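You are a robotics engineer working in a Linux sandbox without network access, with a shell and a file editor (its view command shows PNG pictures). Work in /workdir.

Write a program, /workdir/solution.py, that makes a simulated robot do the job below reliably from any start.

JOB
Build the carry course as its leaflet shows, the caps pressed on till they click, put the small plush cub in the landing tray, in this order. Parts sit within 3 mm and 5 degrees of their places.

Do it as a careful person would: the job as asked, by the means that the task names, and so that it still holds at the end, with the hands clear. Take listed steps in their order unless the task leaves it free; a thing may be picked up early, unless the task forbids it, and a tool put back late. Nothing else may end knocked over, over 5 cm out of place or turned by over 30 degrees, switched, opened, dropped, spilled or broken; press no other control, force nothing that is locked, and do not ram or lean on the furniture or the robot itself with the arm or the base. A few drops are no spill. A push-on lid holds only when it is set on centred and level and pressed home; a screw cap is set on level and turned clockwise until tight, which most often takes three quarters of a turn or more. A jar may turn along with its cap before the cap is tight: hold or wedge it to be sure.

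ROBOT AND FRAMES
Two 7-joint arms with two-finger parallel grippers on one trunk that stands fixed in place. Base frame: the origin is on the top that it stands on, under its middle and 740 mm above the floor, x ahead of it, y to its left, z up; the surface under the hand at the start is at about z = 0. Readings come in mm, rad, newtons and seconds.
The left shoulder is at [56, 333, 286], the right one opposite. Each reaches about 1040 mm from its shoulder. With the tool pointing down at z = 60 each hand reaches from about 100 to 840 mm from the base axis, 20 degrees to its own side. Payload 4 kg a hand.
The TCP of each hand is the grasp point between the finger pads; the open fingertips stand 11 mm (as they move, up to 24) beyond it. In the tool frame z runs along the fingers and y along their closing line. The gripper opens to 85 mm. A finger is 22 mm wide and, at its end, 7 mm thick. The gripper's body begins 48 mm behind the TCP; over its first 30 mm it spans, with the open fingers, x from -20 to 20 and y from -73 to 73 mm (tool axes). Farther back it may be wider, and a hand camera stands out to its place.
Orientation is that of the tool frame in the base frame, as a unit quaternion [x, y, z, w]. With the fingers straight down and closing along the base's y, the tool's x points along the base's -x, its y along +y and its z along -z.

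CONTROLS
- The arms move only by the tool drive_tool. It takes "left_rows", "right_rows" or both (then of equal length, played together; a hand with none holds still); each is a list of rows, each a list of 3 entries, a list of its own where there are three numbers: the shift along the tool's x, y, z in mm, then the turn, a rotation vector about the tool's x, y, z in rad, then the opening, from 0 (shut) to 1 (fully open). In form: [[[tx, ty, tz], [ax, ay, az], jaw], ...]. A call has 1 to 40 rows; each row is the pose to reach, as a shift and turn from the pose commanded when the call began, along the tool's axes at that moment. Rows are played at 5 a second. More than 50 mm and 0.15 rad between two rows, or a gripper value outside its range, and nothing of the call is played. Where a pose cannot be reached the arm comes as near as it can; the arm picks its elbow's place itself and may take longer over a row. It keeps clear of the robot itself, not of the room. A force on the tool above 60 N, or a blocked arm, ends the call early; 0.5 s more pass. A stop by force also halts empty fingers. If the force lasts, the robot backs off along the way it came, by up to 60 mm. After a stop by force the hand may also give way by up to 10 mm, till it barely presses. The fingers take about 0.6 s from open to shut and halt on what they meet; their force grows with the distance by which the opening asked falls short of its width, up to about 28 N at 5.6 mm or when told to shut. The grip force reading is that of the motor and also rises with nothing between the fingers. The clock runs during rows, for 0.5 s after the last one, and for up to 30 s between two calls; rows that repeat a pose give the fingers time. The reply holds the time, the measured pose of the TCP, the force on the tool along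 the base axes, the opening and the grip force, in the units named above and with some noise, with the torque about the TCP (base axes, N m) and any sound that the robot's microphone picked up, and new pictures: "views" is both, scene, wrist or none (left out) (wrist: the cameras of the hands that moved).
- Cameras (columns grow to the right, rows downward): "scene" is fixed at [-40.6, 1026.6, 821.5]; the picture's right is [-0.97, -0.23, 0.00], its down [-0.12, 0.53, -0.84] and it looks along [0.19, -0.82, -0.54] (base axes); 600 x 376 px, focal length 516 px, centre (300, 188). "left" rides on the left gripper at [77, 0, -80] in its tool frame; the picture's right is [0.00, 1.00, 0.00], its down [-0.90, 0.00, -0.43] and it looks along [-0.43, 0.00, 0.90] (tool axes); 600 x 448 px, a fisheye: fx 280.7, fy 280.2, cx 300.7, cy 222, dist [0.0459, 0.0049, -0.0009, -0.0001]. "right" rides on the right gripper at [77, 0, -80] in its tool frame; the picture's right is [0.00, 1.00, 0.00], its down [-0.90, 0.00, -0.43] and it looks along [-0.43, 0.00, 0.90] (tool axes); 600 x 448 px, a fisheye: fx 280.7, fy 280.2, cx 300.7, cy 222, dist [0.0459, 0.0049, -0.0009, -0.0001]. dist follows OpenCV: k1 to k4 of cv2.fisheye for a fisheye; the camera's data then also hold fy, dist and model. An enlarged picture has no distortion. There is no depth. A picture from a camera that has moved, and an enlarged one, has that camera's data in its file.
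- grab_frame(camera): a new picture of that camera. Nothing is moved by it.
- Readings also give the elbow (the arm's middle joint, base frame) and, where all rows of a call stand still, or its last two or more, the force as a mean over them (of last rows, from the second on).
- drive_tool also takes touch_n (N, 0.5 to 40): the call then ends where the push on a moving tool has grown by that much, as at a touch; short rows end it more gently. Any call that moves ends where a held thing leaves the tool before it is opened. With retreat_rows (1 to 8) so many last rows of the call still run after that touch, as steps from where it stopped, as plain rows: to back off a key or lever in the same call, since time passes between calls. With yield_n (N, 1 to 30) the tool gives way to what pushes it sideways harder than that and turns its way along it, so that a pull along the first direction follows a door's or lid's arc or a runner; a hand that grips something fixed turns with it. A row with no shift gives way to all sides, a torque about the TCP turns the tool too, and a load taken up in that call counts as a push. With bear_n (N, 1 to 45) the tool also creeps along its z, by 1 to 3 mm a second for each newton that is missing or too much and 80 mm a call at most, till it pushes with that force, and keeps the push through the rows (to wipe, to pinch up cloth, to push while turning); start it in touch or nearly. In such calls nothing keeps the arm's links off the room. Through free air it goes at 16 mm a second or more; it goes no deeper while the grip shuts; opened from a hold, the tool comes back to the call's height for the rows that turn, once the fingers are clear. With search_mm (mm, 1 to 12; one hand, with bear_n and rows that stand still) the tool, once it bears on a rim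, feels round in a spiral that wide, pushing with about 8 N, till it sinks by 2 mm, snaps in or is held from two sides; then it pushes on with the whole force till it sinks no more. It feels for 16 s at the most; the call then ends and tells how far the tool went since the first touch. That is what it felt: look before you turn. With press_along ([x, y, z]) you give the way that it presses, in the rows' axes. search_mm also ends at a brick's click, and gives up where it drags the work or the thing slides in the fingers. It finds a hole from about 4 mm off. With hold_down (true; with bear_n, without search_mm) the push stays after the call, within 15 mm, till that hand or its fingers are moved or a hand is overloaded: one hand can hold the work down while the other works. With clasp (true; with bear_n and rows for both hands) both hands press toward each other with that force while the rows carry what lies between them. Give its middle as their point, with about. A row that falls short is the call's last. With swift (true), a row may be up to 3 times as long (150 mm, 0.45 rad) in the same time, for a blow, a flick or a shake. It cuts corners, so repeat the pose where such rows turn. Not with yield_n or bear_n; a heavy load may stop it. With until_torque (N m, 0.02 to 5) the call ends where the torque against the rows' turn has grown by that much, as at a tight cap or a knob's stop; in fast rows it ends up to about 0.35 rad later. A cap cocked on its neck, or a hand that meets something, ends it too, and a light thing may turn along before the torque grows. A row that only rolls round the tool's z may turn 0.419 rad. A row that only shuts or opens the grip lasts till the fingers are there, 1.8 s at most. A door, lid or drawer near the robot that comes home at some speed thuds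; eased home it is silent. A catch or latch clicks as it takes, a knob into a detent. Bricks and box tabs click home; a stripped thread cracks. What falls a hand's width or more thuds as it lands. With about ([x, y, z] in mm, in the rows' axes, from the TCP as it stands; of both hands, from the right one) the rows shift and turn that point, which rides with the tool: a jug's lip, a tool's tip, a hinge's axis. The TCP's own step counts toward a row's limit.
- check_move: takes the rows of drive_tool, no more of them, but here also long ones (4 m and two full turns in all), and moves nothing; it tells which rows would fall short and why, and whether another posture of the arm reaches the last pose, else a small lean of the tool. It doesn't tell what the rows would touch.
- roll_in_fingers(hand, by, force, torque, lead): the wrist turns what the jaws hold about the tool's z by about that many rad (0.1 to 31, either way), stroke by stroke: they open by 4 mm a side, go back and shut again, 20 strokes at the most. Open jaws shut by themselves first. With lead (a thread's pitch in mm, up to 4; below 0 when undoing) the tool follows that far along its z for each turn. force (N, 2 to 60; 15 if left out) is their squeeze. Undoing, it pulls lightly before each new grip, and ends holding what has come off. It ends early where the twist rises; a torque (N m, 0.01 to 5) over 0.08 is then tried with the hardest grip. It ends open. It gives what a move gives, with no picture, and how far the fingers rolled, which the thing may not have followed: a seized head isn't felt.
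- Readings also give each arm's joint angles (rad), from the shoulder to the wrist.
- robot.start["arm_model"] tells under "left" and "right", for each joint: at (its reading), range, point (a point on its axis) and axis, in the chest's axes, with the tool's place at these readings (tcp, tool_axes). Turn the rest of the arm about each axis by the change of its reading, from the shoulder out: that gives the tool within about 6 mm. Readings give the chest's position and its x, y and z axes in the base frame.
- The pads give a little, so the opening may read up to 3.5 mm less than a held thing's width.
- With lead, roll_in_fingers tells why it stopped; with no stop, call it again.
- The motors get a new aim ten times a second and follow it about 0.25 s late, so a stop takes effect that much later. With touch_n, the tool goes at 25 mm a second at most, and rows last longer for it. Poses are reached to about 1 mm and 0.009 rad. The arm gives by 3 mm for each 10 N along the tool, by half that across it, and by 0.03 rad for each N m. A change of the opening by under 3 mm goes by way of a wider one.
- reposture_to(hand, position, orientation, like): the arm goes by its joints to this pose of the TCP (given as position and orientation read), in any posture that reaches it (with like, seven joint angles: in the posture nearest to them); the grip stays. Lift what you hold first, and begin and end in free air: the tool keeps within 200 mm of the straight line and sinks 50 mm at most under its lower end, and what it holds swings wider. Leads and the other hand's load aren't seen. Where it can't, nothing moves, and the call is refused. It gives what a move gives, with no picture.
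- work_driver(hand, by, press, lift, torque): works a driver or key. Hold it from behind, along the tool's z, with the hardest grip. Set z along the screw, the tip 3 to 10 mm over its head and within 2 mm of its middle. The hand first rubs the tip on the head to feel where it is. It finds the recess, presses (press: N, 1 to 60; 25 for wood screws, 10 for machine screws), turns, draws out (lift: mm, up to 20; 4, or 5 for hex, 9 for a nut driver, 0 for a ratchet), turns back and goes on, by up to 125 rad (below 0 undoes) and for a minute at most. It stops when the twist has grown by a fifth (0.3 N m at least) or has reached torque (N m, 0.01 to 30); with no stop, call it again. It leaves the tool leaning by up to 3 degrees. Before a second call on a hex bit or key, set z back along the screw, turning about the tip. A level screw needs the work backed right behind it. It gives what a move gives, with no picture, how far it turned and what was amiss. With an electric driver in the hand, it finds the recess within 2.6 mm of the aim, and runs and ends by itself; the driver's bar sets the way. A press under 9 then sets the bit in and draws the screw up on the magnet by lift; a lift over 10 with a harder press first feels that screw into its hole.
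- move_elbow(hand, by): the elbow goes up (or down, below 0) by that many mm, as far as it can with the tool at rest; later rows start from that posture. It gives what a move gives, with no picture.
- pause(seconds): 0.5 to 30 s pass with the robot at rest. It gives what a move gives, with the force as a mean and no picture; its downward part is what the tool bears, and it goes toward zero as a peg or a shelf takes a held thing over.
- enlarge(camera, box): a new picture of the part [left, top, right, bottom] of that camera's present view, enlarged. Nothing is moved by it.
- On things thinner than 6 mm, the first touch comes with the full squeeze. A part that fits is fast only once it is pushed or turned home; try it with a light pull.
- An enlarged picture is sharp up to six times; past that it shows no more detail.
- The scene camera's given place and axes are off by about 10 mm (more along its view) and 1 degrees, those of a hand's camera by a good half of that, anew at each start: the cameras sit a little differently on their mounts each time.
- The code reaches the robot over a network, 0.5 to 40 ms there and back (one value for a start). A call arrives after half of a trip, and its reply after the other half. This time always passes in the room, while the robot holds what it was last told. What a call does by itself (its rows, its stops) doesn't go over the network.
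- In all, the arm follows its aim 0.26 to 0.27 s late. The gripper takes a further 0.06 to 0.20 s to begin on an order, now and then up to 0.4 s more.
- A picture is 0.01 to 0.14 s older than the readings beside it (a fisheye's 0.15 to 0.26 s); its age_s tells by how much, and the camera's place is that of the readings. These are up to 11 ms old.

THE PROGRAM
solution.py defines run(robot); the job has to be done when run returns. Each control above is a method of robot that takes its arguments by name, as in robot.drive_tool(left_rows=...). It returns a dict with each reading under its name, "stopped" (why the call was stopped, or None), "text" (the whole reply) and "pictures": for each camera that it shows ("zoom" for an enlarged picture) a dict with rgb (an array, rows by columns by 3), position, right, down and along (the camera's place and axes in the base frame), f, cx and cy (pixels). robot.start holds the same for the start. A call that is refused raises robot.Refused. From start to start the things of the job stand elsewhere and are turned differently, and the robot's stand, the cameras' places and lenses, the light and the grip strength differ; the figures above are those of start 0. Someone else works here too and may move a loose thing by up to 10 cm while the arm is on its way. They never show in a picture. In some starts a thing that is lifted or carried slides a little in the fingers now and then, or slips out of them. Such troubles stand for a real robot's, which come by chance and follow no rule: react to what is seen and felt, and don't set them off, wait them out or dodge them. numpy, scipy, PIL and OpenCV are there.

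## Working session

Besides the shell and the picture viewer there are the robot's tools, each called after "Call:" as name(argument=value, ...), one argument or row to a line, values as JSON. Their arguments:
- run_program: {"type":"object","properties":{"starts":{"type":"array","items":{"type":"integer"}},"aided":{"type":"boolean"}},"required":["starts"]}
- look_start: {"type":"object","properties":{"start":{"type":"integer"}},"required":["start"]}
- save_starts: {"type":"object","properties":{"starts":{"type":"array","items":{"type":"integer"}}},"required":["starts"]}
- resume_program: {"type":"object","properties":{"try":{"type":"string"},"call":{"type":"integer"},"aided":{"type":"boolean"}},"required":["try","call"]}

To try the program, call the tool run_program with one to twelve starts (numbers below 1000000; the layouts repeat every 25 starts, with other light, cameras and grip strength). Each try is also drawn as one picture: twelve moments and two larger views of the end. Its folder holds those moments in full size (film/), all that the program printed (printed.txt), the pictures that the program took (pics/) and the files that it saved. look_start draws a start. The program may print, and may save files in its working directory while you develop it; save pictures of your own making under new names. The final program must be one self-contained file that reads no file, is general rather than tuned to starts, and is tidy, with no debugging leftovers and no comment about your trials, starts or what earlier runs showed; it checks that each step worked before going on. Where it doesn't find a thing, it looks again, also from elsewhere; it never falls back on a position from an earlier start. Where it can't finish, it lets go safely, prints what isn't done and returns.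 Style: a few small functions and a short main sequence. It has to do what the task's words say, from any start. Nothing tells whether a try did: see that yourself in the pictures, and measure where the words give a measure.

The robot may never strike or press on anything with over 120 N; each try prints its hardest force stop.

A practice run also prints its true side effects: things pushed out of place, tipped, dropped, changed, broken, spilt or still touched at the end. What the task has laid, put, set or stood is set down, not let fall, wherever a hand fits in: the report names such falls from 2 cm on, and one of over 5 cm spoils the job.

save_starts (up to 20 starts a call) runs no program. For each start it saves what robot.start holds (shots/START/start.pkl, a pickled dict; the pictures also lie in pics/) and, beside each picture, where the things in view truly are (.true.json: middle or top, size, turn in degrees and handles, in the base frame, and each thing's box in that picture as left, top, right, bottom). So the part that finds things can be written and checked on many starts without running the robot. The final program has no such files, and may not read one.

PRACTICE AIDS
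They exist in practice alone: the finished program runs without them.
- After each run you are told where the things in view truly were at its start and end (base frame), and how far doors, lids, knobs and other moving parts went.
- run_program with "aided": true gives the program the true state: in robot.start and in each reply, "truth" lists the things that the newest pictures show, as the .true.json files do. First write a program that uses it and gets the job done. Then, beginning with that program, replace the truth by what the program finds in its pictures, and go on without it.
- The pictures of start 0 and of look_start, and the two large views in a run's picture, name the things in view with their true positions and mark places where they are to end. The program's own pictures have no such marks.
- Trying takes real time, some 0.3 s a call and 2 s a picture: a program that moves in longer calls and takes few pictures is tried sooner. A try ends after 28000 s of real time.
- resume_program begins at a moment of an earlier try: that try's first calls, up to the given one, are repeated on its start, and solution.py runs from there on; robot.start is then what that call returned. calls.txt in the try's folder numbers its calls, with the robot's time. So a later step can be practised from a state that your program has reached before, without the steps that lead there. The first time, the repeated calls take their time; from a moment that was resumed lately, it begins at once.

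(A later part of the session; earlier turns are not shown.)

```bash
cd /workdir && sed -n 1,460p solution.py
```

```text
"""Build the carry course (posts, crossbar, caps, tray) and put the plush cub in the tray.

Both hand cameras are first calibrated on the board. Each part is then found in a picture,
gripped where the hand has most room, measured again in the fingers, lowered by touch and
checked in its seat. Lengths are in mm and angles in rad. Poses are 4 x 4 matrices; a part's
own frame lies in the middle of its underside, z up, x along its length.
"""
from contextlib import suppress
from dataclasses import dataclass
from functools import cache
from itertools import chain, islice, product

import cv2
import numpy as np
from numpy.linalg import inv, norm
from scipy.spatial.transform import Rotation


class Trouble(Exception):
    """A step did not work out."""


class Cramped(Trouble):
    """The fingers found no room beside a thing."""


# ---------------------------------------------------------------------------- geometry

def frame(place=(0, 0, 0), turn=(0, 0, 0)):
    pose = np.eye(4)
    pose[:3, :3] = cv2.Rodrigues(np.array(turn, float))[0]
    pose[:3, 3] = place
    return pose


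def level(x=0, y=0, z=0, yaw=0):
    return frame((x, y, z), (0, 0, yaw))


def downward(x, y, z, yaw, tilt=0):
    """A tool pose with the fingers down, tilted about their closing line."""
    return level(x, y, z, yaw) @ frame(turn=(0, np.pi - tilt, 0))


def raised(pose, height):
    return level(z=height) @ pose


def backed(pose, distance):
    return pose @ level(z=-distance)


def apply(pose, points):
    return np.asarray(points, float) @ pose[:3, :3].T + pose[:3, 3]


def offset(start, end):
    """The shift and the turn from one pose to another, in the first one's axes."""
    step = inv(start) @ end
    return step[:3, 3], Rotation.from_matrix(step[:3, :3]).as_rotvec()


def apart(one, other):
    return norm(one[:3, 3] - other[:3, 3])


def heading(pose):
    return np.arctan2(-pose[0, 1], pose[1, 1])


def wrapped(angle):
    return (angle + np.pi) % (2 * np.pi) - np.pi


def between(start, end, shift=40, turn=0.12):
    """Poses on the straight way to end, at most that far from each other."""
    way, swing = offset(start, end)
    count = int(max(norm(way) / shift, norm(swing) / turn)) + 1
    return [start @ frame(way * i / count, swing * i / count) for i in range(1, count + 1)]


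def rings(profile, x=0, y=0):
    """Points on a turned body, given as (radius, height) pairs."""
    around = np.linspace(0, 2 * np.pi, 48, endpoint=False)
    return np.array([(x + r * np.cos(a), y + r * np.sin(a), z) for r, z in profile for a in around])


def block(xs, ys, zs, rounding=0):
    """Points on a block; its upright edges may be rounded off by that much more."""
    if not rounding:
        return np.array(list(product(xs, ys, zs)), float)
    return np.vstack([rings([(rounding, z) for z in zs], x, y) for x, y in product(xs, ys)])


def solid(centre, half, radius=0, turn=(0, 0, 0)):
    """Something to keep clear of: a box that is swollen by radius."""
    return frame(centre, turn), np.array(half, float), radius


def room(poses, balls, solids):
    """How far a body of balls (x, y, z, radius) stays from the solids: a row for each of its poses."""
    places, halves, radii = (np.array(column) for column in zip(*solids))
    inward = (inv(places) @ np.array(poses)[:, None])[..., :3, :]
    beyond = abs(inward[..., :3] @ balls[:, :3].T + inward[..., 3:]) - halves[..., None]
    distance = np.sqrt((np.maximum(beyond, 0) ** 2).sum(2)) + np.minimum(beyond.max(2), 0)
    return (distance - balls[:, 3]).min(2) - radii


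# ---------------------------------------------------------------------------- the things

LIKELY, FAIRLY_SURE = 0.3, 0.45     # shares of a thing's outline that are found in a picture


@dataclass(eq=False)
class Kind:
    """What is known of one kind of thing."""
    name: str
    solids: list            # its bulk
    shapes: list = ()       # convex point clouds with their colours, for fitting its edges
    body: tuple = (0, 0, 0)     # half length, half width and height of a block in it that may hide them
    sure: float = FAIRLY_SURE   # the share of them that has to be found
    reach: float = 8        # how far from a guess they are looked for
    mixups: list = ()       # how a fit of it may be off
    patches: list = ()      # (colour, x, y, half length, half width, weight), seen from above
    patch_height: float = 0
    score: float = 0.5      # how well the patches have to match
    sight: float = 750      # from how far away it is looked for
    yaws: tuple = (0,)      # the turns in which the patches are tried
    rests: tuple = (level(),)   # how it may lie where the patches show
    holds: list = ()        # (x, y, yaw) of the fingers on it
    off_centre: float = 0.08    # how much less well they hold for each mm off its middle
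    tip_heights: tuple = ()
    openings: tuple = ()
    slants: list = ()       # tool poses on it for turning it over
    righted: tuple = ()     # how it is then set down: if it lay on its side, and if upside down
    shut: float = 0         # the opening that is asked for to hold it
    width: float = 0        # between the fingers that hold it
    release: float = 0      # the opening that lets it go in its seat
    depth: float = 0        # how far it slides into its seat
    give: float = 1.8       # how far it may be squeezed past another thing
    sag: float = 0          # extra room under it, in case it slides down in the fingers
    alike: tuple = (0, np.pi)   # turns that leave it looking the same
    count: int = 1

    def points(self, pose):
        return apply(pose, np.vstack([cloud for cloud, _ in self.shapes]))

    def balls(self, pose):
        """Its bulk as balls (x, y, z, radius)."""
        balls = []
        for place, half, radius in self.solids:
            spread = [np.linspace(-h, h, int(h / 8) + 1 + (h > 0)) for h in half]
            balls += [(*point, radius) for point in apply(pose @ place, block(*spread))]
        return np.array(balls)


@dataclass(eq=False)
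class Thing:
    kind: Kind
    pose: np.ndarray
    seated: bool = False

    def solids(self):
        return [(self.pose @ pose, half, radius) for pose, half, radius in self.kind.solids]


def turns(step, start=0, end=360):
    return tuple(np.radians(np.arange(start, end, step)))


def tipped(back, height, degrees=90, yaw=0):
    """A turned part that is tipped over, its own x pointing down."""
    return level(yaw=yaw) @ frame((-back, 0, height), (0, np.radians(degrees), 0))


def slanted(x, z, degrees):
    """The two tool poses that put the fingertips there in a part's frame, at that angle to its axis."""
    return [backed(downward(x, 0, z, 0, np.radians(degrees)), 24) @ level(yaw=yaw) for yaw in (0, np.pi)]


ROUND = turns(30)
ON_EDGE = frame((0, 6, 11), (np.pi / 2, 0, 0))      # the crossbar on its narrow side


BOARD = Kind(
    "board",
    solids=[solid((0, 0, 8), (90, 210, 8))]
    + [solid((x, 0, 14), (0, 0, 14), 14) for x in (-58, 58)]
    + [solid((x, -125, 16), (0, 0, 15), 4) for x in (-66, 66)],
    shapes=[(block((-90, 90), (-210, 210), (16,)), None),
            (block((-42.2, 42.2), (63.2, 183), (16,), 14), "green"),
            (np.array([(-10.2, -28.5, 16), (10.2, -28.5, 16), (0, -45, 16)]), "dark")]
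    + [(rings([(19.1, 16), (19.1, 17), (12.5, 40)], x), "dark") for x in (-58, 58)],
    patches=[("green", 0, 123, 54, 72, 0.6), ("wood", 0, -85, 88, 123, 0.6),
             ("wood", -73, 123, 15, 85, 0.1), ("wood", 73, 123, 15, 85, 0.1),
             ("wood", -100, 0, 8, 210, -0.2), ("wood", 100, 0, 8, 210, -0.2)],
    patch_height=16, yaws=turns(5))

HOLDER = Kind(
    "post holder",
    solids=[solid((0, 0, 11), (60, 22, 11))],
    shapes=[(block((-60, 60), (-22, 22), heights), None) for heights in ((22,), (0, 22))],
    patches=[("wood", 0, 0, 58, 19, 1), ("wood", 0, -33, 58, 7, -0.5), ("wood", 0, 33, 58, 7, -0.5),
             ("wood", -70, 0, 6, 19, -0.2), ("wood", 70, 0, 6, 19, -0.2)],
    patch_height=19, yaws=turns(6, 0, 180))

LEAFLET = Kind(
    "leaflet",
    solids=[solid((48, 0, 133), (0, 225, 141), 5, (0, 0.35, 0)),
            solid((145, 0, 133), (0, 225, 141), 5, (0, -0.35, 0))],
    patches=[("white", 9, 0, 8, 205, 1), ("table", -12, 0, 9, 205, 0.3), ("white", -12, 0, 9, 205, -1),
             ("white", 9, -228, 8, 12, -0.2), ("white", 9, 228, 8, 12, -0.2)],
    yaws=turns(2, -44, 46))

BOOKS = [Kind(
    "book",
    solids=[solid((0, 0, 7), (146, 106, 7), 1)],
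    patches=[(colour, -95, 0, 50, 90, 0.5), ("table", -95, 0, 50, 105, -0.5),
             ("table", -155, 0, 10, 105, 0.3), (colour, -155, 0, 10, 105, -0.3),
             ("table", -95, -115, 50, 10, 0.15), ("table", -95, 115, 50, 10, 0.15)],
    patch_height=14, score=0.78, sight=600, yaws=turns(3, -21, 22)) for colour in ("dark", "white")]

POST = Kind(
    "post",
    solids=[solid((0, 0, 65), (0, 0, 58), 8)],
    shapes=[(rings([(7.2, 0), (8, 0.8), (8, 105.2)]), None), (rings([(7.9, 105.4)]), None),
            (rings([(3.95, 106), (3.95, 129), (3, 130)]), None)],
    sure=0.6,
    mixups=[level(0, y, 53 + z) @ frame((x, 0, 0), (0, pitch, 0)) @ frame(turn=(flip, 0, 0)) @ level(z=-53)
            for flip, y, z, (x, pitch) in product((0, np.pi), (0, -5, 5), (0, -8, 8, -16, 16),
                                                  ((0, 0), *product((-8, 8), (-0.15, 0.15))))],
    patches=[("steel", 0, 0, 54, 6, 1.3), ("steel", 0, -17, 50, 5, -0.6), ("steel", 0, 17, 50, 5, -0.6),
             ("steel", -85, 0, 12, 6, -0.3), ("steel", 85, 0, 12, 6, -0.3)],
    patch_height=10, sight=540, yaws=turns(4, 0, 180),
    rests=[tipped(middle, 8, yaw=yaw) for middle in (48, 60) for yaw in (0, np.pi)]
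    + [level(x) for x in (-54, -42, -30, 30, 42, 54)],
    holds=[(0, 0, yaw) for yaw in ROUND]
    + [(x, x * roll, roll + yaw) for x, roll in ((-8.5, 0), (-4.5, 0), (-7, -0.2), (-7, 0.2)) for yaw in (0, np.pi)],
    off_centre=1, tip_heights=(72, 52, 32, 84, 8), openings=(38, 24),
    width=16, release=36, depth=24, sag=40, alike=ROUND, count=2)

BAR = Kind(
    "crossbar",
    solids=[solid((0, 0, 6), (75, 11, 6))],
    shapes=[(block((-75, 75), (-11, 11), (0, 12)), "striped")]
    + [(block((14 * s, 40 * s), (-11, 11), (12,)), "white") for s in (-1, 1)]
    + [(rings([(4.5, 12)], x), None) for x in (-58, 58)],
    patches=[("red", x, 0, 13, 9, 0.25) for x in (-57, 0, 57)]
    + [("white", x, 0, 11, 9, 0.2) for x in (-27, 27)]
    + [("red", x, 0, 9, 9, -0.3) for x in (-27, 27)],
    patch_height=10, yaws=turns(5, 0, 180), rests=[level(), ON_EDGE, level(yaw=np.pi) @ ON_EDGE],
    holds=[(x, 0, yaw) for x in range(-45, 46, 15) for yaw in (0, np.pi)], tip_heights=(2, 5), openings=(38, 27),
    slants=[inv(ON_EDGE) @ backed(downward(x, 0, 16 + 8 * abs(tilt), yaw, tilt), 24)
            for x, yaw, tilt in product((0, -40, 40), (0, np.pi), (0, -0.4, 0.4))],
    righted=(frame((0, 0, 9), (0.96, 0, 0)),),
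    width=22, release=34, depth=25)

CAP = Kind(
    "cap",
    solids=[solid((0, 0, 11), (0, 0, 3), 11)],
    shapes=[(rings([(10.5, 0)] + [(4 + 6.5 * np.cos(a), 14.5 + 7.5 * np.sin(a)) for a in turns(15, 0, 91)]),
             "yellowish")],
    mixups=[level(z=11, yaw=yaw) @ frame(turn=(0.4, 0, 0)) @ level(z=-11, yaw=-yaw) for yaw in turns(60)],
    patches=[("yellow", 0, 0, 8, 8, 1.2), ("yellow", 0, 0, 24, 24, -1)], patch_height=13,
    rests=[level(), tipped(0, 22, 180)]
    + [tipped(11, height, degrees, yaw) for height, degrees in ((10.5, 90), (13, 102)) for yaw in turns(45)],
    holds=[(0, 0, yaw) for yaw in turns(15)], tip_heights=(4, 8), openings=(37, 27),
    slants=slanted(2, 7.5, 53) + slanted(2, 7.5, 67) + slanted(6, 10, 90)
    + [level(yaw=yaw) @ grip for yaw in ROUND for grip in slanted(1, 13, 145) + slanted(0, 16, 180)[:1]],
    righted=(tipped(0, 3.3, 18), tipped(11, 15.3, 110)),
    width=21, release=37, depth=13, alike=ROUND, count=2)

TRAY = Kind(
    "tray",
    solids=[solid((0, 0, 2), (75, 54, 2)), solid((0, 0, 2), (13, 79, 2))]
    + [solid((x, 0, 17), (1.5, 54, 17)) for x in (-73.5, 73.5)]
    + [solid((0, y, 17), (75, 1.5, 17)) for y in (-52.5, 52.5)],
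    shapes=[(np.vstack([block((-65.3, 65.3), (-44.2, 44.2), heights, rounding)
                        for heights, rounding in (((0,), 7.8), ((5, 32.5), 10))]), "orange")]
    + [(block((-13, 13), (54 * s, 78.8 * s), (4.7,)), None) for s in (-1, 1)]
    + [(rings([(4.6, 4.7)], 0, y), None) for y in (-66, 66)],
    body=(73, 52, 31), reach=24,
    patches=[("orange", 0, 0, 72, 51, 1.6), ("orange", 0, 0, 92, 70, -1)],
    patch_height=22, sight=540, yaws=turns(5, 0, 180),
    holds=[(x, y, yaw) for x in (-73.5, 73.5) for y in (0, -20, 20) for yaw in (-np.pi / 2, np.pi / 2)],
    tip_heights=(9,), openings=(26,), width=3, release=24, depth=18, sag=15)

CUB = Kind(
    "cub",
    solids=[solid((-5, 0, 22), (25, 5, 0), 27), solid((17, 0, 15), (5, 30, 0), 14)],
    patches=[("white", -27, 0, 18, 18, 0.4), ("blue", 15, 0, 11, 30, 0.85), ("white", 42, 0, 8, 17, 0.12),
             ("blue", -25, 0, 18, 30, -0.3), ("white", 15, 0, 11, 30, -0.5)],
    patch_height=28, score=0.8, sight=540, yaws=turns(6),
    holds=[(-12, 0, yaw) for yaw in (0, np.pi)] + [(-29, 0, yaw) for yaw in ROUND],     # by its neck or its head
    off_centre=0.7, tip_heights=(16, 8, 26), openings=(85, 68, 56),
    shut=10, width=12, release=64, depth=30, give=10)

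# Places in the board's frame and in the holder's.
POST_SEATS = [level(x, 0, 16) for x in (58, -58)]
BAR_SEAT = level(0, 0, 121)
CAP_SEATS = [level(x, 0, 133) for x in (58, -58)]
TRAY_SEAT = level(0, -125, 16, np.pi / 2)
CUB_SEAT = raised(TRAY_SEAT, 4)
HOLDER_HOLES = [level(x, 0, 4) for x in (32, -32)]

# The robot's own columns, and its camera mast with foot and bracket.
ROBOT_SOLIDS = [solid((60, y, z), (0, 0, half), radius) for y in (-330, 330)
                for z, half, radius in ((80, 120, 48), (270, 20, 68))] + [
    solid((0, 0, 20), (0, 0, 20), 52), solid((-5, 0, 95), (78, 26, 16)),
    solid((-75, 0, 500), (0, 0, 420), 25, (0, -0.2, 0))]
TABLE = solid((0, 0, -50), (2000, 2000, 50))
CLUTTER = solid((0, 0, -36), (2000, 2000, 50))        # the height of what else may lie on it


WIDE_OPEN = 85
PALM = solid((0, 0, -98), (20, 73, 50))


@cache
def hand_balls(opening, shut=WIDE_OPEN):
    """The hand, the wrist and the fingertips' way to shut, as balls in the tool frame."""
    balls = [(0, 0, -95, 46), (0, 0, -130, 50), (0, 0, -170, 55), (0, 0, -215, 55), (0, 0, -260, 55),
             (0, 0, -310, 68), (85, 0, -93, 32), (55, 0, -105, 24), (-45, 0, -110, 36),
             (60, -25, -160, 34), (60, 25, -160, 34)]
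    for side in (-1, 1):
        pad = side * opening / 2
        for x, (z, thick) in product((-11, 0, 11), ((24, 7), (18, 12), (11, 13), (3, 15), (-5, 18), (-14, 22))):
            balls += [(x, pad, z, 0), (x, pad + side * thick, z, 0)]
        balls += [(0, side * y, 23, 1) for y in np.arange(shut / 2 + 1, opening / 2, 3)]
        balls += [(0, pad + side * 14, -30, 20), (0, side * (40 + 0.15 * opening), -60, 25)]
    return np.array(balls, float)


def hand_shapes(gap):
    """The parts of the hand that its camera sees, as convex clouds in the tool frame."""
    tip = 23 - 12 * (gap / WIDE_OPEN) ** 3
    shapes = [block((-20, 20), (-45, 45), (-56, -78))]
    for side in (-1, 1):
        pad = side * (gap / 2 - 0.4)
        shapes += [block((-11, 11), (pad, pad + 8 * side), (tip, tip - 38)),
                   np.vstack([block((-11, 11), (pad + 2 * side, pad + 18 * side), (tip - 24, tip - 38)),
                              block((-18, 18), (12 * side, (45 + gap / 5) * side), (-56,))])]
    return shapes


def loaded_balls(kind, grip):
    """The same for a hand that holds a part."""
    return np.vstack([hand_balls(kind.width)] + [kind.balls(inv(grip) @ level(z=-z)) for z in {0, kind.sag}])


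# ---------------------------------------------------------------------------- seeing

CELL = 3
PLAN = np.dstack(np.meshgrid(np.arange(-201, 700, CELL), np.arange(-651, 652, CELL), indexing="ij"))
TABLE_COLOUR = np.array([135, 150, 160], np.float32)
HUES = {    # middle, half range and softness of the hue in degrees, least and most saturation
    "red": (2, 12, 4, 0.35, 2), "orange": (22, 6.5, 4, 0.45, 2), "wood": (34, 5.5, 4, 0.35, 2),
    "yellow": (51, 11, 4, 0.28, 2), "yellowish": (51, 16, 12, 0.28, 2), "green": (125, 30, 4, 0.3, 2),
    "blue": (217, 15, 4, 0.55, 2), "table": (205, 35, 4, 0.07, 0.35)}
GREYS = {"white": (-0.04, 110), "steel": (-0.11, 60)}      # least warmth and least brightness
# How far a guess may be off, along and about three axes.
FLAT = (30, 30, 0, 0, 0, 0.3)
LOOSE = (30, 30, 10, 0.2, 0.2, 0.3)
LENS = (6, 6, 6, 0.012, 0.012, 0.012, 0.003)


def likeness(rgb, colour):
    """How much each colour looks like the named one, from 0 to 1."""
    def above(value, limit, soft):
        return np.clip(0.5 + (value - limit) / soft, 0, 1)

    if colour == "striped":
        return np.maximum(likeness(rgb, "red"), likeness(rgb, "white"))
    hue, saturation, value = cv2.split(cv2.cvtColor(np.nan_to_num(rgb), cv2.COLOR_RGB2HSV))
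    if colour == "dark":
        return above(95, value, 40) * above(0.5, saturation, 0.2) * np.isfinite(rgb[..., 0])
    if colour in GREYS:
        warmth = np.nan_to_num(rgb[..., 0] - rgb[..., 2]) / (value + 1)
        return (above(0.28, saturation, 0.1) * above(warmth, GREYS[colour][0], 0.06)
                * above(value, GREYS[colour][1], 30))
    middle, spread, soft, least, most = HUES[colour]
    return (above(spread, abs((hue - middle + 180) % 360 - 180), soft) * above(value, 35, 20)
            * above(saturation, least, least / 2) * above(most, saturation, 0.1))


class Camera:
    """What is learnt of a hand camera: its colour cast, and how it truly sits and magnifies."""

    def __init__(self):
        self.gain = np.ones(3, np.float32)
        self.error = np.zeros(7)


class View:
    """One picture of a hand camera."""

    def __init__(self, picture, camera, given=None):
        self.data, self.camera, self.given = picture, camera, given
        if given is None:
            axes = np.array([picture[axis] for axis in ("right", "down", "along")]).T
            self.given = frame(picture["position"], Rotation.from_matrix(axes).as_rotvec())
        self.rgb = cv2.GaussianBlur(picture["rgb"].astype(np.float32), (0, 0), 0.8)

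    def eye(self):
        return self.given @ frame(self.camera.error[:3], self.camera.error[3:6])

    def project(self, points):
        data, seen = self.data, apply(inv(self.eye()), points)
        if "dist" in data:
            aside = np.hypot(seen[..., 0], seen[..., 1]) + 1e-9
            angle = np.arctan2(aside, seen[..., 2])
            scale = angle * np.polyval([*data["dist"][::-1], 1], np.minimum(angle, 1.3) ** 2) / aside
        else:
            scale = 1 / np.maximum(seen[..., 2], 1e-3)
        focal = np.array([data["f"], data.get("fy", data["f"])]) * (1 + self.camera.error[6])
        return seen[..., :2] * scale[..., None] * focal + (data["cx"], data["cy"])

    def colours(self, pixels):
        """The colours at a table of pixel places; nan outside the picture."""
        found = cv2.remap(self.rgb, pixels.astype(np.float32), None, cv2.INTER_LINEAR,
                          borderValue=(np.nan,) * 3)
        if "dist" in self.data:
            found[norm(pixels - (self.data["cx"], self.data["cy"]), axis=-1) > 310] = np.nan
        return found * self.camera.gain

    def in_sight(self, points):
        """The share of the points that lie in the picture and are not hidden by the hand."""
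        return np.isfinite(self.colours(self.project(points)[None])).mean()

    def blank(self, cloud):
        """Leave out what a convex thing covers."""
        cv2.fillConvexPoly(self.rgb, cv2.convexHull(self.project(cloud).astype(np.int32)), (np.nan,) * 3)

    def plan(self, height, screens=()):
        """The picture as a map of the level plane at that height, without what the screens hide."""
        plan = self.colours(self.project(np.dstack([PLAN, np.full(PLAN.shape[:2], height)])))
        eye = self.eye()[:3, 3]
        for pose, half, radius in screens:
            rays = apply(pose, block(*np.outer(half + radius, (-1, 1)))) - eye
            shade = eye[:2] + rays[:, :2] * (eye[2] - height) / np.maximum(-rays[:, 2:], 30)
            cells = (shade - PLAN[0, 0])[:, ::-1] / CELL
            cv2.fillConvexPoly(plan, cv2.convexHull(cells.astype(np.int32)), (np.nan,) * 3)
        return plan

    def balance(self):
        """Take the camera's colour cast from the table top."""
        rgb = self.plan(0)[(abs(PLAN - (250, 0)) < (200, 430)).all(-1)]
        grey = rgb[(rgb.max(1) > 50) & (rgb.min(1) > 0.6 * rgb.max(1))]
        self.camera.gain = self.camera.gain * TABLE_COLOUR / np.median(grey, axis=0)


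def stencil(patches, yaw):
    """Weights that add up a turned pattern of patches, one table for each colour."""
    size = int(max(np.hypot(abs(x) + a, abs(y) + b) for _, x, y, a, b, _ in patches) / CELL) + 1
    cells = np.dstack(np.mgrid[-size:size + 1, -size:size + 1]) * CELL @ level(yaw=yaw)[:2, :2]
    tables = {}
    for colour, x, y, length, width, weight in patches:
        cover = np.clip(((length, width) - abs(cells - (x, y))) / CELL + 0.5, 0, 1).prod(-1)
        tables[colour] = tables.get(colour, 0) + weight * cover / cover.sum()
    return tables
```

```bash
cd /workdir && sed -n 461,900p solution.py
```

```text
def matches(view, kind, least, floor, screens=(), near=None):
    """Level poses at which the kind's pattern reaches the least score in the view, the best first."""
    plan = view.plan(floor + kind.patch_height, screens)
    maps = {colour: likeness(plan, colour) for colour in {patch[0] for patch in kind.patches}}
    scores = np.array([sum(cv2.filter2D(maps[colour], -1, table, borderType=cv2.BORDER_CONSTANT)
                           for colour, table in stencil(kind.patches, yaw).items()) for yaw in kind.yaws])
    best = scores.max(0)
    if near is not None:
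        best[norm(PLAN - near[:2, 3], axis=-1) > 30] = 0
    for _ in range(6):
        cell = np.unravel_index(best.argmax(), best.shape)
        if best[cell] < least:
            return
        yield level(*PLAN[cell], floor, kind.yaws[scores[:, cell[0], cell[1]].argmax()])
        best[norm(PLAN - PLAN[cell], axis=-1) < (20 if kind is CAP else 45)] = 0


def pattern_score(view, kind, pose):
    """How well the kind's pattern matches the view at one pose."""
    grid = np.linspace(-1, 1, 12)
    patches = [(colour, weight, apply(pose, block(x + length * grid, y + width * grid, [kind.patch_height])))
               for colour, x, y, length, width, weight in kind.patches]
    return sum(weight * likeness(view.colours(view.project(points)[None]), colour).mean()
               for colour, weight, points in patches)


def outline(cloud, eye):
    """Points on a convex cloud's outline as seen from eye, and the outline's direction at each."""
    towards = Rotation.align_vectors([(0, 0, 1)], [cloud.mean(0) - eye])[0]
    rays = towards.apply(cloud - eye)
    flat = 1000 * rays[:, :2] / np.maximum(rays[:, 2:], 1)
    corners = cloud[cv2.convexHull(flat.astype(np.float32), returnPoints=False).ravel()]
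    sides = np.roll(corners, -1, axis=0) - corners
    lengths = norm(sides, axis=1)
    ends = np.cumsum(lengths)
    along = np.linspace(0, ends[-1], int(np.clip(ends[-1] / 1.5, 24, 160)) + 2)[1:-1]
    side = np.searchsorted(ends, along)
    ways = sides[side] / lengths[side, None]
    return corners[side] + ways * (along - ends[side] + lengths[side])[:, None], ways


def edges(view, cloud, colour, pose, reach):
    """Look up to reach mm across a shape's outline for its edge.

    Gives rows of: the point on the shape (3), the edge's pixel (2), the outward direction (2)
    and whether an edge was found. Points outside the picture are left out.
    """
    eye = apply(inv(pose), view.eye()[:3, 3])
    points, ways = outline(cloud, eye)
    pixels = view.project(apply(pose, points))
    along = view.project(apply(pose, points + 0.1 * ways)) - pixels
    outward = along[:, ::-1] * (1, -1) / (norm(along, axis=1, keepdims=True) + 1e-9)
    span = int(np.clip(reach * view.data["f"] / norm(cloud.mean(0) - eye), 2, 60))
    steps = np.arange(-span - 3, span + 4)
    rgb = view.colours(pixels[:, None] + steps[:, None] * outward[:, None])
    change = np.nan_to_num(norm(rgb[:, 2:] - rgb[:, :-2], axis=2))
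    before, middle, after = change[:, 1:-3], change[:, 2:-2], change[:, 3:-1]
    strength = middle * (middle >= before) * (middle >= after)
    if colour:
        inside = likeness(rgb, colour)
        strength *= inside[:, :-6] - inside[:, 6:] > 0.4
    rows = np.arange(len(points))
    best = (np.sqrt(strength) / (1 + (steps[3:-3] / span) ** 2)).argmax(1)
    a, b, c = before[rows, best], middle[rows, best], after[rows, best]
    across = best - span + np.clip((c - a) / (2 * (2 * b - a - c) + 1e-6), -0.5, 0.5)
    found = np.c_[points, pixels + across[:, None] * outward, outward, strength[rows, best] > 5]
    return found[np.isfinite(rgb[:, span + 3, 0])]


def open_edges(view, kind, pose, reach):
    """The same for all of a thing's shapes, without the points that its own body hides."""
    rows = np.vstack([edges(view, *shape, pose, reach) for shape in kind.shapes])
    rays = np.linspace(rows[:, :3], apply(inv(pose), view.eye()[:3, 3]), 60)
    return rows[~(abs(rays) < kind.body).all(2).any(0)]


def wrong_way_up(view, pose):
    """Whether the view belies the pose of a standing cap: its dark bore shows just when it is upside down."""
    circles = apply(pose, rings([(radius, 22 * (pose[2, 2] > 0)) for radius in (1.5, 7)])).reshape(2, -1, 3)
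    middle, rim = np.median(view.colours(view.project(circles))[..., 0], axis=1)
    return abs(pose[2, 2]) > 0.7 and (0.6 * rim - middle) * pose[2, 2] > 0


def fit(views, kind, guess, slack, pivot, reach):
    """Move a guessed pose till the kind's shapes lie on the edges in the views.

    slack tells how far the guess may be off along and about the pivot's axes; seven more values
    let the camera's error be learnt too. Gives the pose, the share of the outline in sight that
    was found, and the number of points in sight.
    """
    camera, pivot = views[0].camera, level(*kind.points(guess).mean(0)) if pivot is None else pivot
    scales, first_error = np.r_[slack, np.zeros(13 - len(slack))], camera.error
    basis = np.diag(scales)[scales > 0]

    def state(x):
        change = x @ basis
        camera.error = first_error + change[6:]
        return pivot @ frame(change[:3], change[3:6]) @ inv(pivot) @ guess

    def misfit(x):
        pose = state(x)
        return np.concatenate([((view.project(apply(pose, e[:, :3])) - e[:, 3:5]) * e[:, 5:7]).sum(1)
                               for view, e in zip(views, seen)])

    x = np.zeros(len(basis))
    for reach in np.geomspace(reach, 0.8, 5):
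        seen = [open_edges(view, kind, state(x), reach) for view in views]
        found = np.concatenate([e[:, 7] for e in seen])
        zoom = np.concatenate([np.full(len(e), view.data["f"] / apart(view.eye(), guess))
                               for view, e in zip(views, seen)])
        spread = np.maximum(0.35 * reach * zoom, 0.6)
        for _ in range(3):
            miss = misfit(x)
            slopes = np.array([misfit(x + 1e-3 * unit) - miss for unit in np.eye(len(x))]) / 1e-3
            weights = found / (spread ** 2 + miss ** 2) / 4
            x -= np.linalg.solve(slopes * weights @ slopes.T + np.eye(len(x)), slopes * weights @ miss + x)
    share = (found * (abs(misfit(x)) < np.maximum(0.5 * zoom, 1))).sum() / max(len(found), 30)
    pose = state(x)
    if kind.alike is ROUND:     # its turn about its own axis does not show
        pose[:3, :3] = Rotation.align_vectors([pose[:3, 2]], [guess[:3, 2]])[0].as_matrix() @ guess[:3, :3]
    return pose, share / 2 if kind is CAP and wrong_way_up(views[0], pose) else share, len(found)


def best_fit(views, kind, guesses, slack, pivot=None, reach=None):
    """The pose and the share of the best borne out of several fits. The first guess is favoured."""
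    fits = [fit(views, kind, guess, slack, pivot, reach or kind.reach) for guess in guesses]
    return max(fits, key=lambda found: (found[1] + 0.04 * (found is fits[0])) * np.sqrt(found[2]))[:2]


# ---------------------------------------------------------------------------- moving

MARGIN = 22         # room that the hand keeps on its way


class Arm:
    """One arm with its hand, its camera and what it holds."""

    def __init__(self, robot, side):
        self.robot, self.side, self.camera = robot, side, Camera()
        self.sign = 1 if side == "left" else -1
        self.shoulder = np.array([60, 330 * self.sign, 286])
        self.opening, self.board = WIDE_OPEN, None
        self.held = self.grip = None        # the kind of thing in the hand, and the tool's pose on it
        self.heard = ""                     # since the fingers last moved
        self.tried = []                     # the poses in which it went to grip or push something
        self.read(robot.start)
        self.aim = self.pose
        self.sample = robot.start["pictures"][side]
        self.mount = inv(self.pose) @ View(self.sample, self.camera).given

    def read(self, reply):
        turn = Rotation.from_quat(reply[f"{self.side}_orientation"]).as_rotvec()
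        self.pose = frame(reply[f"{self.side}_position"], turn)
        self.gap, self.squeeze = reply[f"{self.side}_finger_gap"], reply[f"{self.side}_grasp_force"]
        self.heard += str(reply.get("heard", ""))
        self.roll = self.sign * reply[f"{self.side}_joint angles"][6]

    def rows(self, poses):
        rows, last = [], np.zeros(3)
        for pose in poses:
            shift, turn = offset(self.aim, pose)
            if norm(turn - last) > np.pi:
                turn *= 1 - 2 * np.pi / norm(turn)
            rows.append([shift.tolist(), turn.tolist(), self.opening / WIDE_OPEN])
            last = turn
        return {f"{self.side}_rows": rows}

    def can_follow(self, poses):
        picked = np.unique(np.linspace(0, len(poses) - 1, 40).round().astype(int))
        try:
            text = self.robot.check_move(**self.rows([poses[i] for i in picked]))["text"]
        except self.robot.Refused as refusal:
            return False
        return "fall short" not in text

    def drive(self, poses, **touch):
        """Go through the poses. With touch_n a touch may end the move; tells whether one did."""
        for first in range(0, len(poses), 18):
            some = poses[first:first + 18]
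            reply = self.robot.drive_tool(**self.rows(some), **touch)
            self.read(reply)
            short = reply["stopped"] or apart(self.pose, some[-1]) > 12
            self.aim = self.pose if short else some[-1]
            if self.held and (self.gap < 1.2 or self.squeeze < 1):
                name, self.held = self.held.name, None
                raise Trouble(f"the {name} is not in the fingers")
            if short and touch:
                return True
            if short:
                raise Trouble(f"the {self.side} arm did not get through")
        return False

    def move(self, pose, step=20, **touch):
        return self.drive(between(self.aim, pose, step), **touch)

    def settle(self, pose):
        """Move to a pose, and make up for what the arm falls short by."""
        if self.move(pose, 5, touch_n=6):
            return
        for _ in range(3):
            miss = pose[:2, 3] - self.pose[:2, 3]
            if norm(miss) < 0.8:
                break
            self.drive([level(*0.6 * miss) @ self.aim] * 2)

    def set_opening(self, opening):
        self.held, self.heard, self.opening = None, "", min(opening, WIDE_OPEN)
        try:
            self.drive([self.aim])
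        except Trouble:     # a slip may be reported a call late
            self.drive([self.aim])

    def look(self, points=None):
        """A picture taken at rest: the whole view, or enlarged round the points."""
        self.drive([self.aim] * 3)
        if points is None:
            picture = self.robot.grab_frame(camera=self.side)["pictures"][self.side]
        else:
            pixels = View(self.sample, self.camera, self.pose @ self.mount).project(points)
            low, high = pixels.min(0), pixels.max(0)
            half = np.clip((high - low).max() / 2 + 20, 55, 200)
            middle = np.clip((low + high) / 2, half, np.array(self.sample["rgb"].shape[1::-1]) - half)
            box = [int(value) for value in (*(middle - half), *(middle + half))]
            picture = self.robot.enlarge(camera=self.side, box=box)["pictures"]["zoom"]
        view = View(picture, self.camera)
        for cloud in hand_shapes(self.gap):
            view.blank(apply(self.pose, cloud))
        return view

    def balls(self):
        """The hand and its load as balls in the tool frame."""
        return loaded_balls(self.held, self.grip) if self.held else hand_balls(self.opening)

    def tries_at(self, pose):
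        """How often the fingers have already been sent to about that place."""
        return sum(apart(pose, old) < 12 and abs(pose[:3, 1] @ old[:3, 1]) > 0.9 for old in self.tried)

    def azimuth(self, pose):
        """The direction from the shoulder; behind the column it is counted round the outer side."""
        x, y, _ = pose[:3, 3] - self.shoulder
        return wrapped(np.arctan2(y, x) - self.sign * 0.8) + self.sign * 0.8

    def roll_at(self, pose):
        """The last joint's angle at that pose with the elbow up, mirrored for the right arm."""
        return wrapped(np.pi + self.azimuth(backed(pose, 310)) - heading(pose))

    def slack(self, poses):
        """How far the poses keep from the near and the far end of the arm's reach."""
        stretch = norm(np.array(poses)[:, :3] @ (0, 0, -310, 1) - self.shoulder, axis=1)
        return min(stretch.min() - 250, 722 - stretch.max())

    def swing(self, start, end, roll):
        """Poses round the arm's column from start to end, turning the way that the wrist can."""
        ends = np.array([(norm(pose[:2, 3] - self.shoulder[:2]), self.azimuth(pose), pose[2, 3])
                         for pose in (start, end)])
        change = ends[1] - ends[0]
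        yaw = roll + change[1] - wrapped(roll + change[1] - heading(end) + heading(start))
        rest = offset(start, level(yaw=-yaw) @ end)[1]
        count = int(max(norm(change * (1, ends[:, 0].max(), 1)) / 40, (abs(yaw) + norm(rest)) / 0.13)) + 1
        poses = []
        for share in np.arange(1, count + 1) / count:
            radius, azimuth, height = ends[0] + share * change
            poses.append(level(yaw=share * yaw) @ start @ frame(turn=share * rest))
            poses[-1][:3, 3] = (self.shoulder[0] + radius * np.cos(azimuth),
                                self.shoulder[1] + radius * np.sin(azimuth), height)
        return poses

    def routes(self, start, end, roll, balls, solids):
        """Clear ways up from start, round the column and down to end; the lowest first."""
        solids = solids + [CLUTTER]
        ends = room([start, end], balls, solids).min(1)
        for height in (0, *range(int(min(start[2, 3], end[2, 3])) + 35, 420, 35)):
            first, last = (raised(pose, max(0, height - pose[2, 3])) for pose in (start, end))
            rise = between(start, first)
            route = rise + self.swing(first, last, roll) + between(last, end)
            away = norm(np.array(route)[:, None, :2, 3] - (start[:2, 3], end[:2, 3]), axis=2)
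            clear = room(route, balls, solids).min(1) > np.minimum((ends + 0.25 * away).min(1) - 3, MARGIN)
            if not clear[:len(rise)].all():
                return
            if clear.all() and self.slack(route) > 0:
                yield route

    def travel(self, end, solids):
        """Go to a pose by a clear way; the last stretch is felt for."""
        for route in islice(self.routes(self.aim, end, self.roll, self.balls(), solids), 4):
            if self.can_follow(route):
                self.drive(route[:-1])
                if self.drive(route[-1:], touch_n=8):
                    raise Trouble(f"the {self.side} hand met something on its way")
                return
        raise Trouble(f"the {self.side} arm finds no clear way")

    def go_high(self, pose, solids):
        """Rise above everything and go to a high pose, with the elbow up."""
        if apart(self.pose, pose) < 5:
            return
        self.aim = self.pose
        if self.aim[2, 3] < pose[2, 3] - 15:
            rise = between(self.aim, raised(self.aim, pose[2, 3] - self.aim[2, 3]))
            if not self.can_follow(rise):
                with suppress(Trouble):
                    self.travel(pose, solids)
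            with suppress(Trouble):
                self.move(raised(self.aim, pose[2, 3] - self.aim[2, 3]), 40)
        self.set_opening(WIDE_OPEN)
        like = [-self.sign * self.azimuth(pose), 0.2, 0, 1.6, 0, 1.3, self.sign * self.roll_at(pose)]
        try:
            self.read(self.robot.reposture_to(hand=self.side, position=pose[:3, 3].tolist(), like=like,
                                              orientation=Rotation.from_matrix(pose[:3, :3]).as_quat().tolist()))
            self.aim = pose
        except self.robot.Refused:
            self.travel(pose, solids)


# ---------------------------------------------------------------------------- finding things

# High places to look from: side, x, y and heading.
USUAL = {"left": ("left", 400, 150, np.pi), "right": ("right", 400, -150, np.pi)}
LOOKOUTS = [*USUAL.values(), ("right", 300, -430, np.pi), ("left", 250, 130, np.pi), ("left", 330, 450, np.pi),
            ("right", 200, 60, 2.5), ("left", 60, 640, -1.9), ("left", 480, 330, np.pi), ("right", 480, -330, np.pi)]
HIGH = 350
LYING_ABOUT = (*BOOKS, BAR, CAP, TRAY, CUB)


def thorough_fit(views, kind, guesses, slack):
    """The best fit from the guesses; while it is poor, it is tried again from poses round about."""
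    pose, share = best_fit(views, kind, guesses, slack)
    for _ in range(2):
        others = [other for other in (pose @ mixup for mixup in kind.mixups) if other[2, 2] > pose[2, 2] - 1
                  and (slack is LOOSE or np.allclose(other[2], pose[2]))]
        if others and share < 0.75:
            pose, share = best_fit(views, kind, others, slack, reach=4)
    return pose, share


def second_look(arm, points=None):
    """A view from a little way off, which tells heights together with the first."""
    start = arm.aim
    arm.move(level(-80, 80 * arm.sign) @ start, 40)
    view = arm.look(points)
    arm.move(start, 40)
    return view


def along_sight(view, pose, height, rises):
    """Higher poses that look alike in the view, for a point at that height on the thing."""
    ray = view.eye()[:3, 3] - raised(pose, height)[:3, 3]
    return [level(*ray / ray[2] * rise) @ pose for rise in rises]


def cub_pose(arm, view, spot):
    """The cub's pose at the height at which two views agree on it; it may lie on top of something."""
    views = view, second_look(arm)
    poses = along_sight(view, spot, CUB.patch_height, range(0, 140, 6))
    scores = [sum(pattern_score(view, CUB, pose) for view in views) - 0.003 * (pose - spot)[2, 3] for pose in poses]
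    return poses[np.argmax(scores)]


def locate(arm, kind, guesses, sure):
    """Just how a thing lies, from two high views and some guesses; None if it is not there."""
    points = np.vstack([kind.points(guess) for guess in guesses])
    views = [arm.look(points)]
    first, share = best_fit(views, kind, guesses, LOOSE)
    if share < LIKELY or views[0].in_sight(kind.points(first)) < 0.7:
        return None
    views.append(second_look(arm, points))
    propped, share = thorough_fit(views, kind, guesses + along_sight(views[0], first, 0, (-14, 0, 14, 28)), LOOSE)
    resting, resting_share = thorough_fit(views, kind, guesses, FLAT)
    alike = abs(kind.points(propped) - kind.points(resting)).max() < 6
    if resting_share > sure and (alike or resting_share > 0.78 * share):
        return resting
    return propped if share > sure and kind.points(propped)[:, 2].min() > -5 else None


class Bench:
    """The two arms, and the things that they have seen on the table."""

    def __init__(self, robot):
        self.arms = {side: Arm(robot, side) for side in ("right", "left")}
        self.things = []
        self.strictness = 1         # how closely a pattern has to match; less in a second search

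    def waiting(self, kind):
        return [thing for thing in self.things if thing.kind is kind and not thing.seated]

    def board(self):
        return self.waiting(BOARD)[0].pose

    def all_known(self, kind):
        return sum(thing.kind is kind for thing in self.things) == kind.count

    def record(self, kind, pose):
        """Take a thing into the list, in place of the nearest one known or else the one seen longest ago."""
        known = self.waiting(kind)
        same = [thing for thing in known if apart(thing.pose, pose) < 18]
        if same or self.all_known(kind):
            self.things.remove((same + known)[0])
        self.things.append(Thing(kind, pose))
        return self.things[-1]

    def solids(self, without=None):
        return [TABLE] + ROBOT_SOLIDS + [s for thing in self.things if thing is not without for s in thing.solids()]

    def park(self, arm):
        arm.go_high(downward(290, 480 * arm.sign, HIGH, np.pi), self.solids())

    def go_to(self, side, x, y, yaw):
        for arm in self.arms.values():
            if arm.side != side:
                self.park(arm)
        self.arms[side].go_high(downward(x, y, HIGH, yaw), self.solids())
        return self.arms[side]

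    def call(self, arm):
        self.go_to(*USUAL[arm.side])

    def floor(self, pose):
        """The height of what lies under a pose: the board or the table."""
        on_board = any((abs(apply(inv(board.pose), pose[:3, 3])[:2]) < (90, 210)).all()
                       for board in self.waiting(BOARD))
        return 16 * on_board

    def screens(self, kind):
        """What hides the table and could be taken for a thing of that kind."""
        tall = [thing for thing in self.things if thing.kind is LEAFLET or thing.seated and thing.kind is not TRAY]
        return ROBOT_SOLIDS + [solid for thing in tall if kind is not LEAFLET for solid in thing.solids()]

    def spots(self, view, kind):
        """Places on the table or the board at which a view seems to show a thing of that kind."""
        least = kind.score * (self.strictness if kind.holds else 1)
        return (pose for floor in (0, 16) for pose in matches(view, kind, least, floor, self.screens(kind))
                if floor == (self.floor(pose) if kind.holds else 0) and apart(view.eye(), pose) < kind.sight)

    def notice(self, view, kind):
        """Bring the list of things of one kind up to date with a view."""
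        missing = kind.count - sum(thing.kind is kind and thing.seated for thing in self.things)
        fits = (best_fit([view], kind, [spot], FLAT) if kind.shapes else (spot, 1) for spot in self.spots(view, kind))
        seen = [self.record(kind, pose) for pose, _ in islice((f for f in fits if f[1] > kind.sure), missing)]
```

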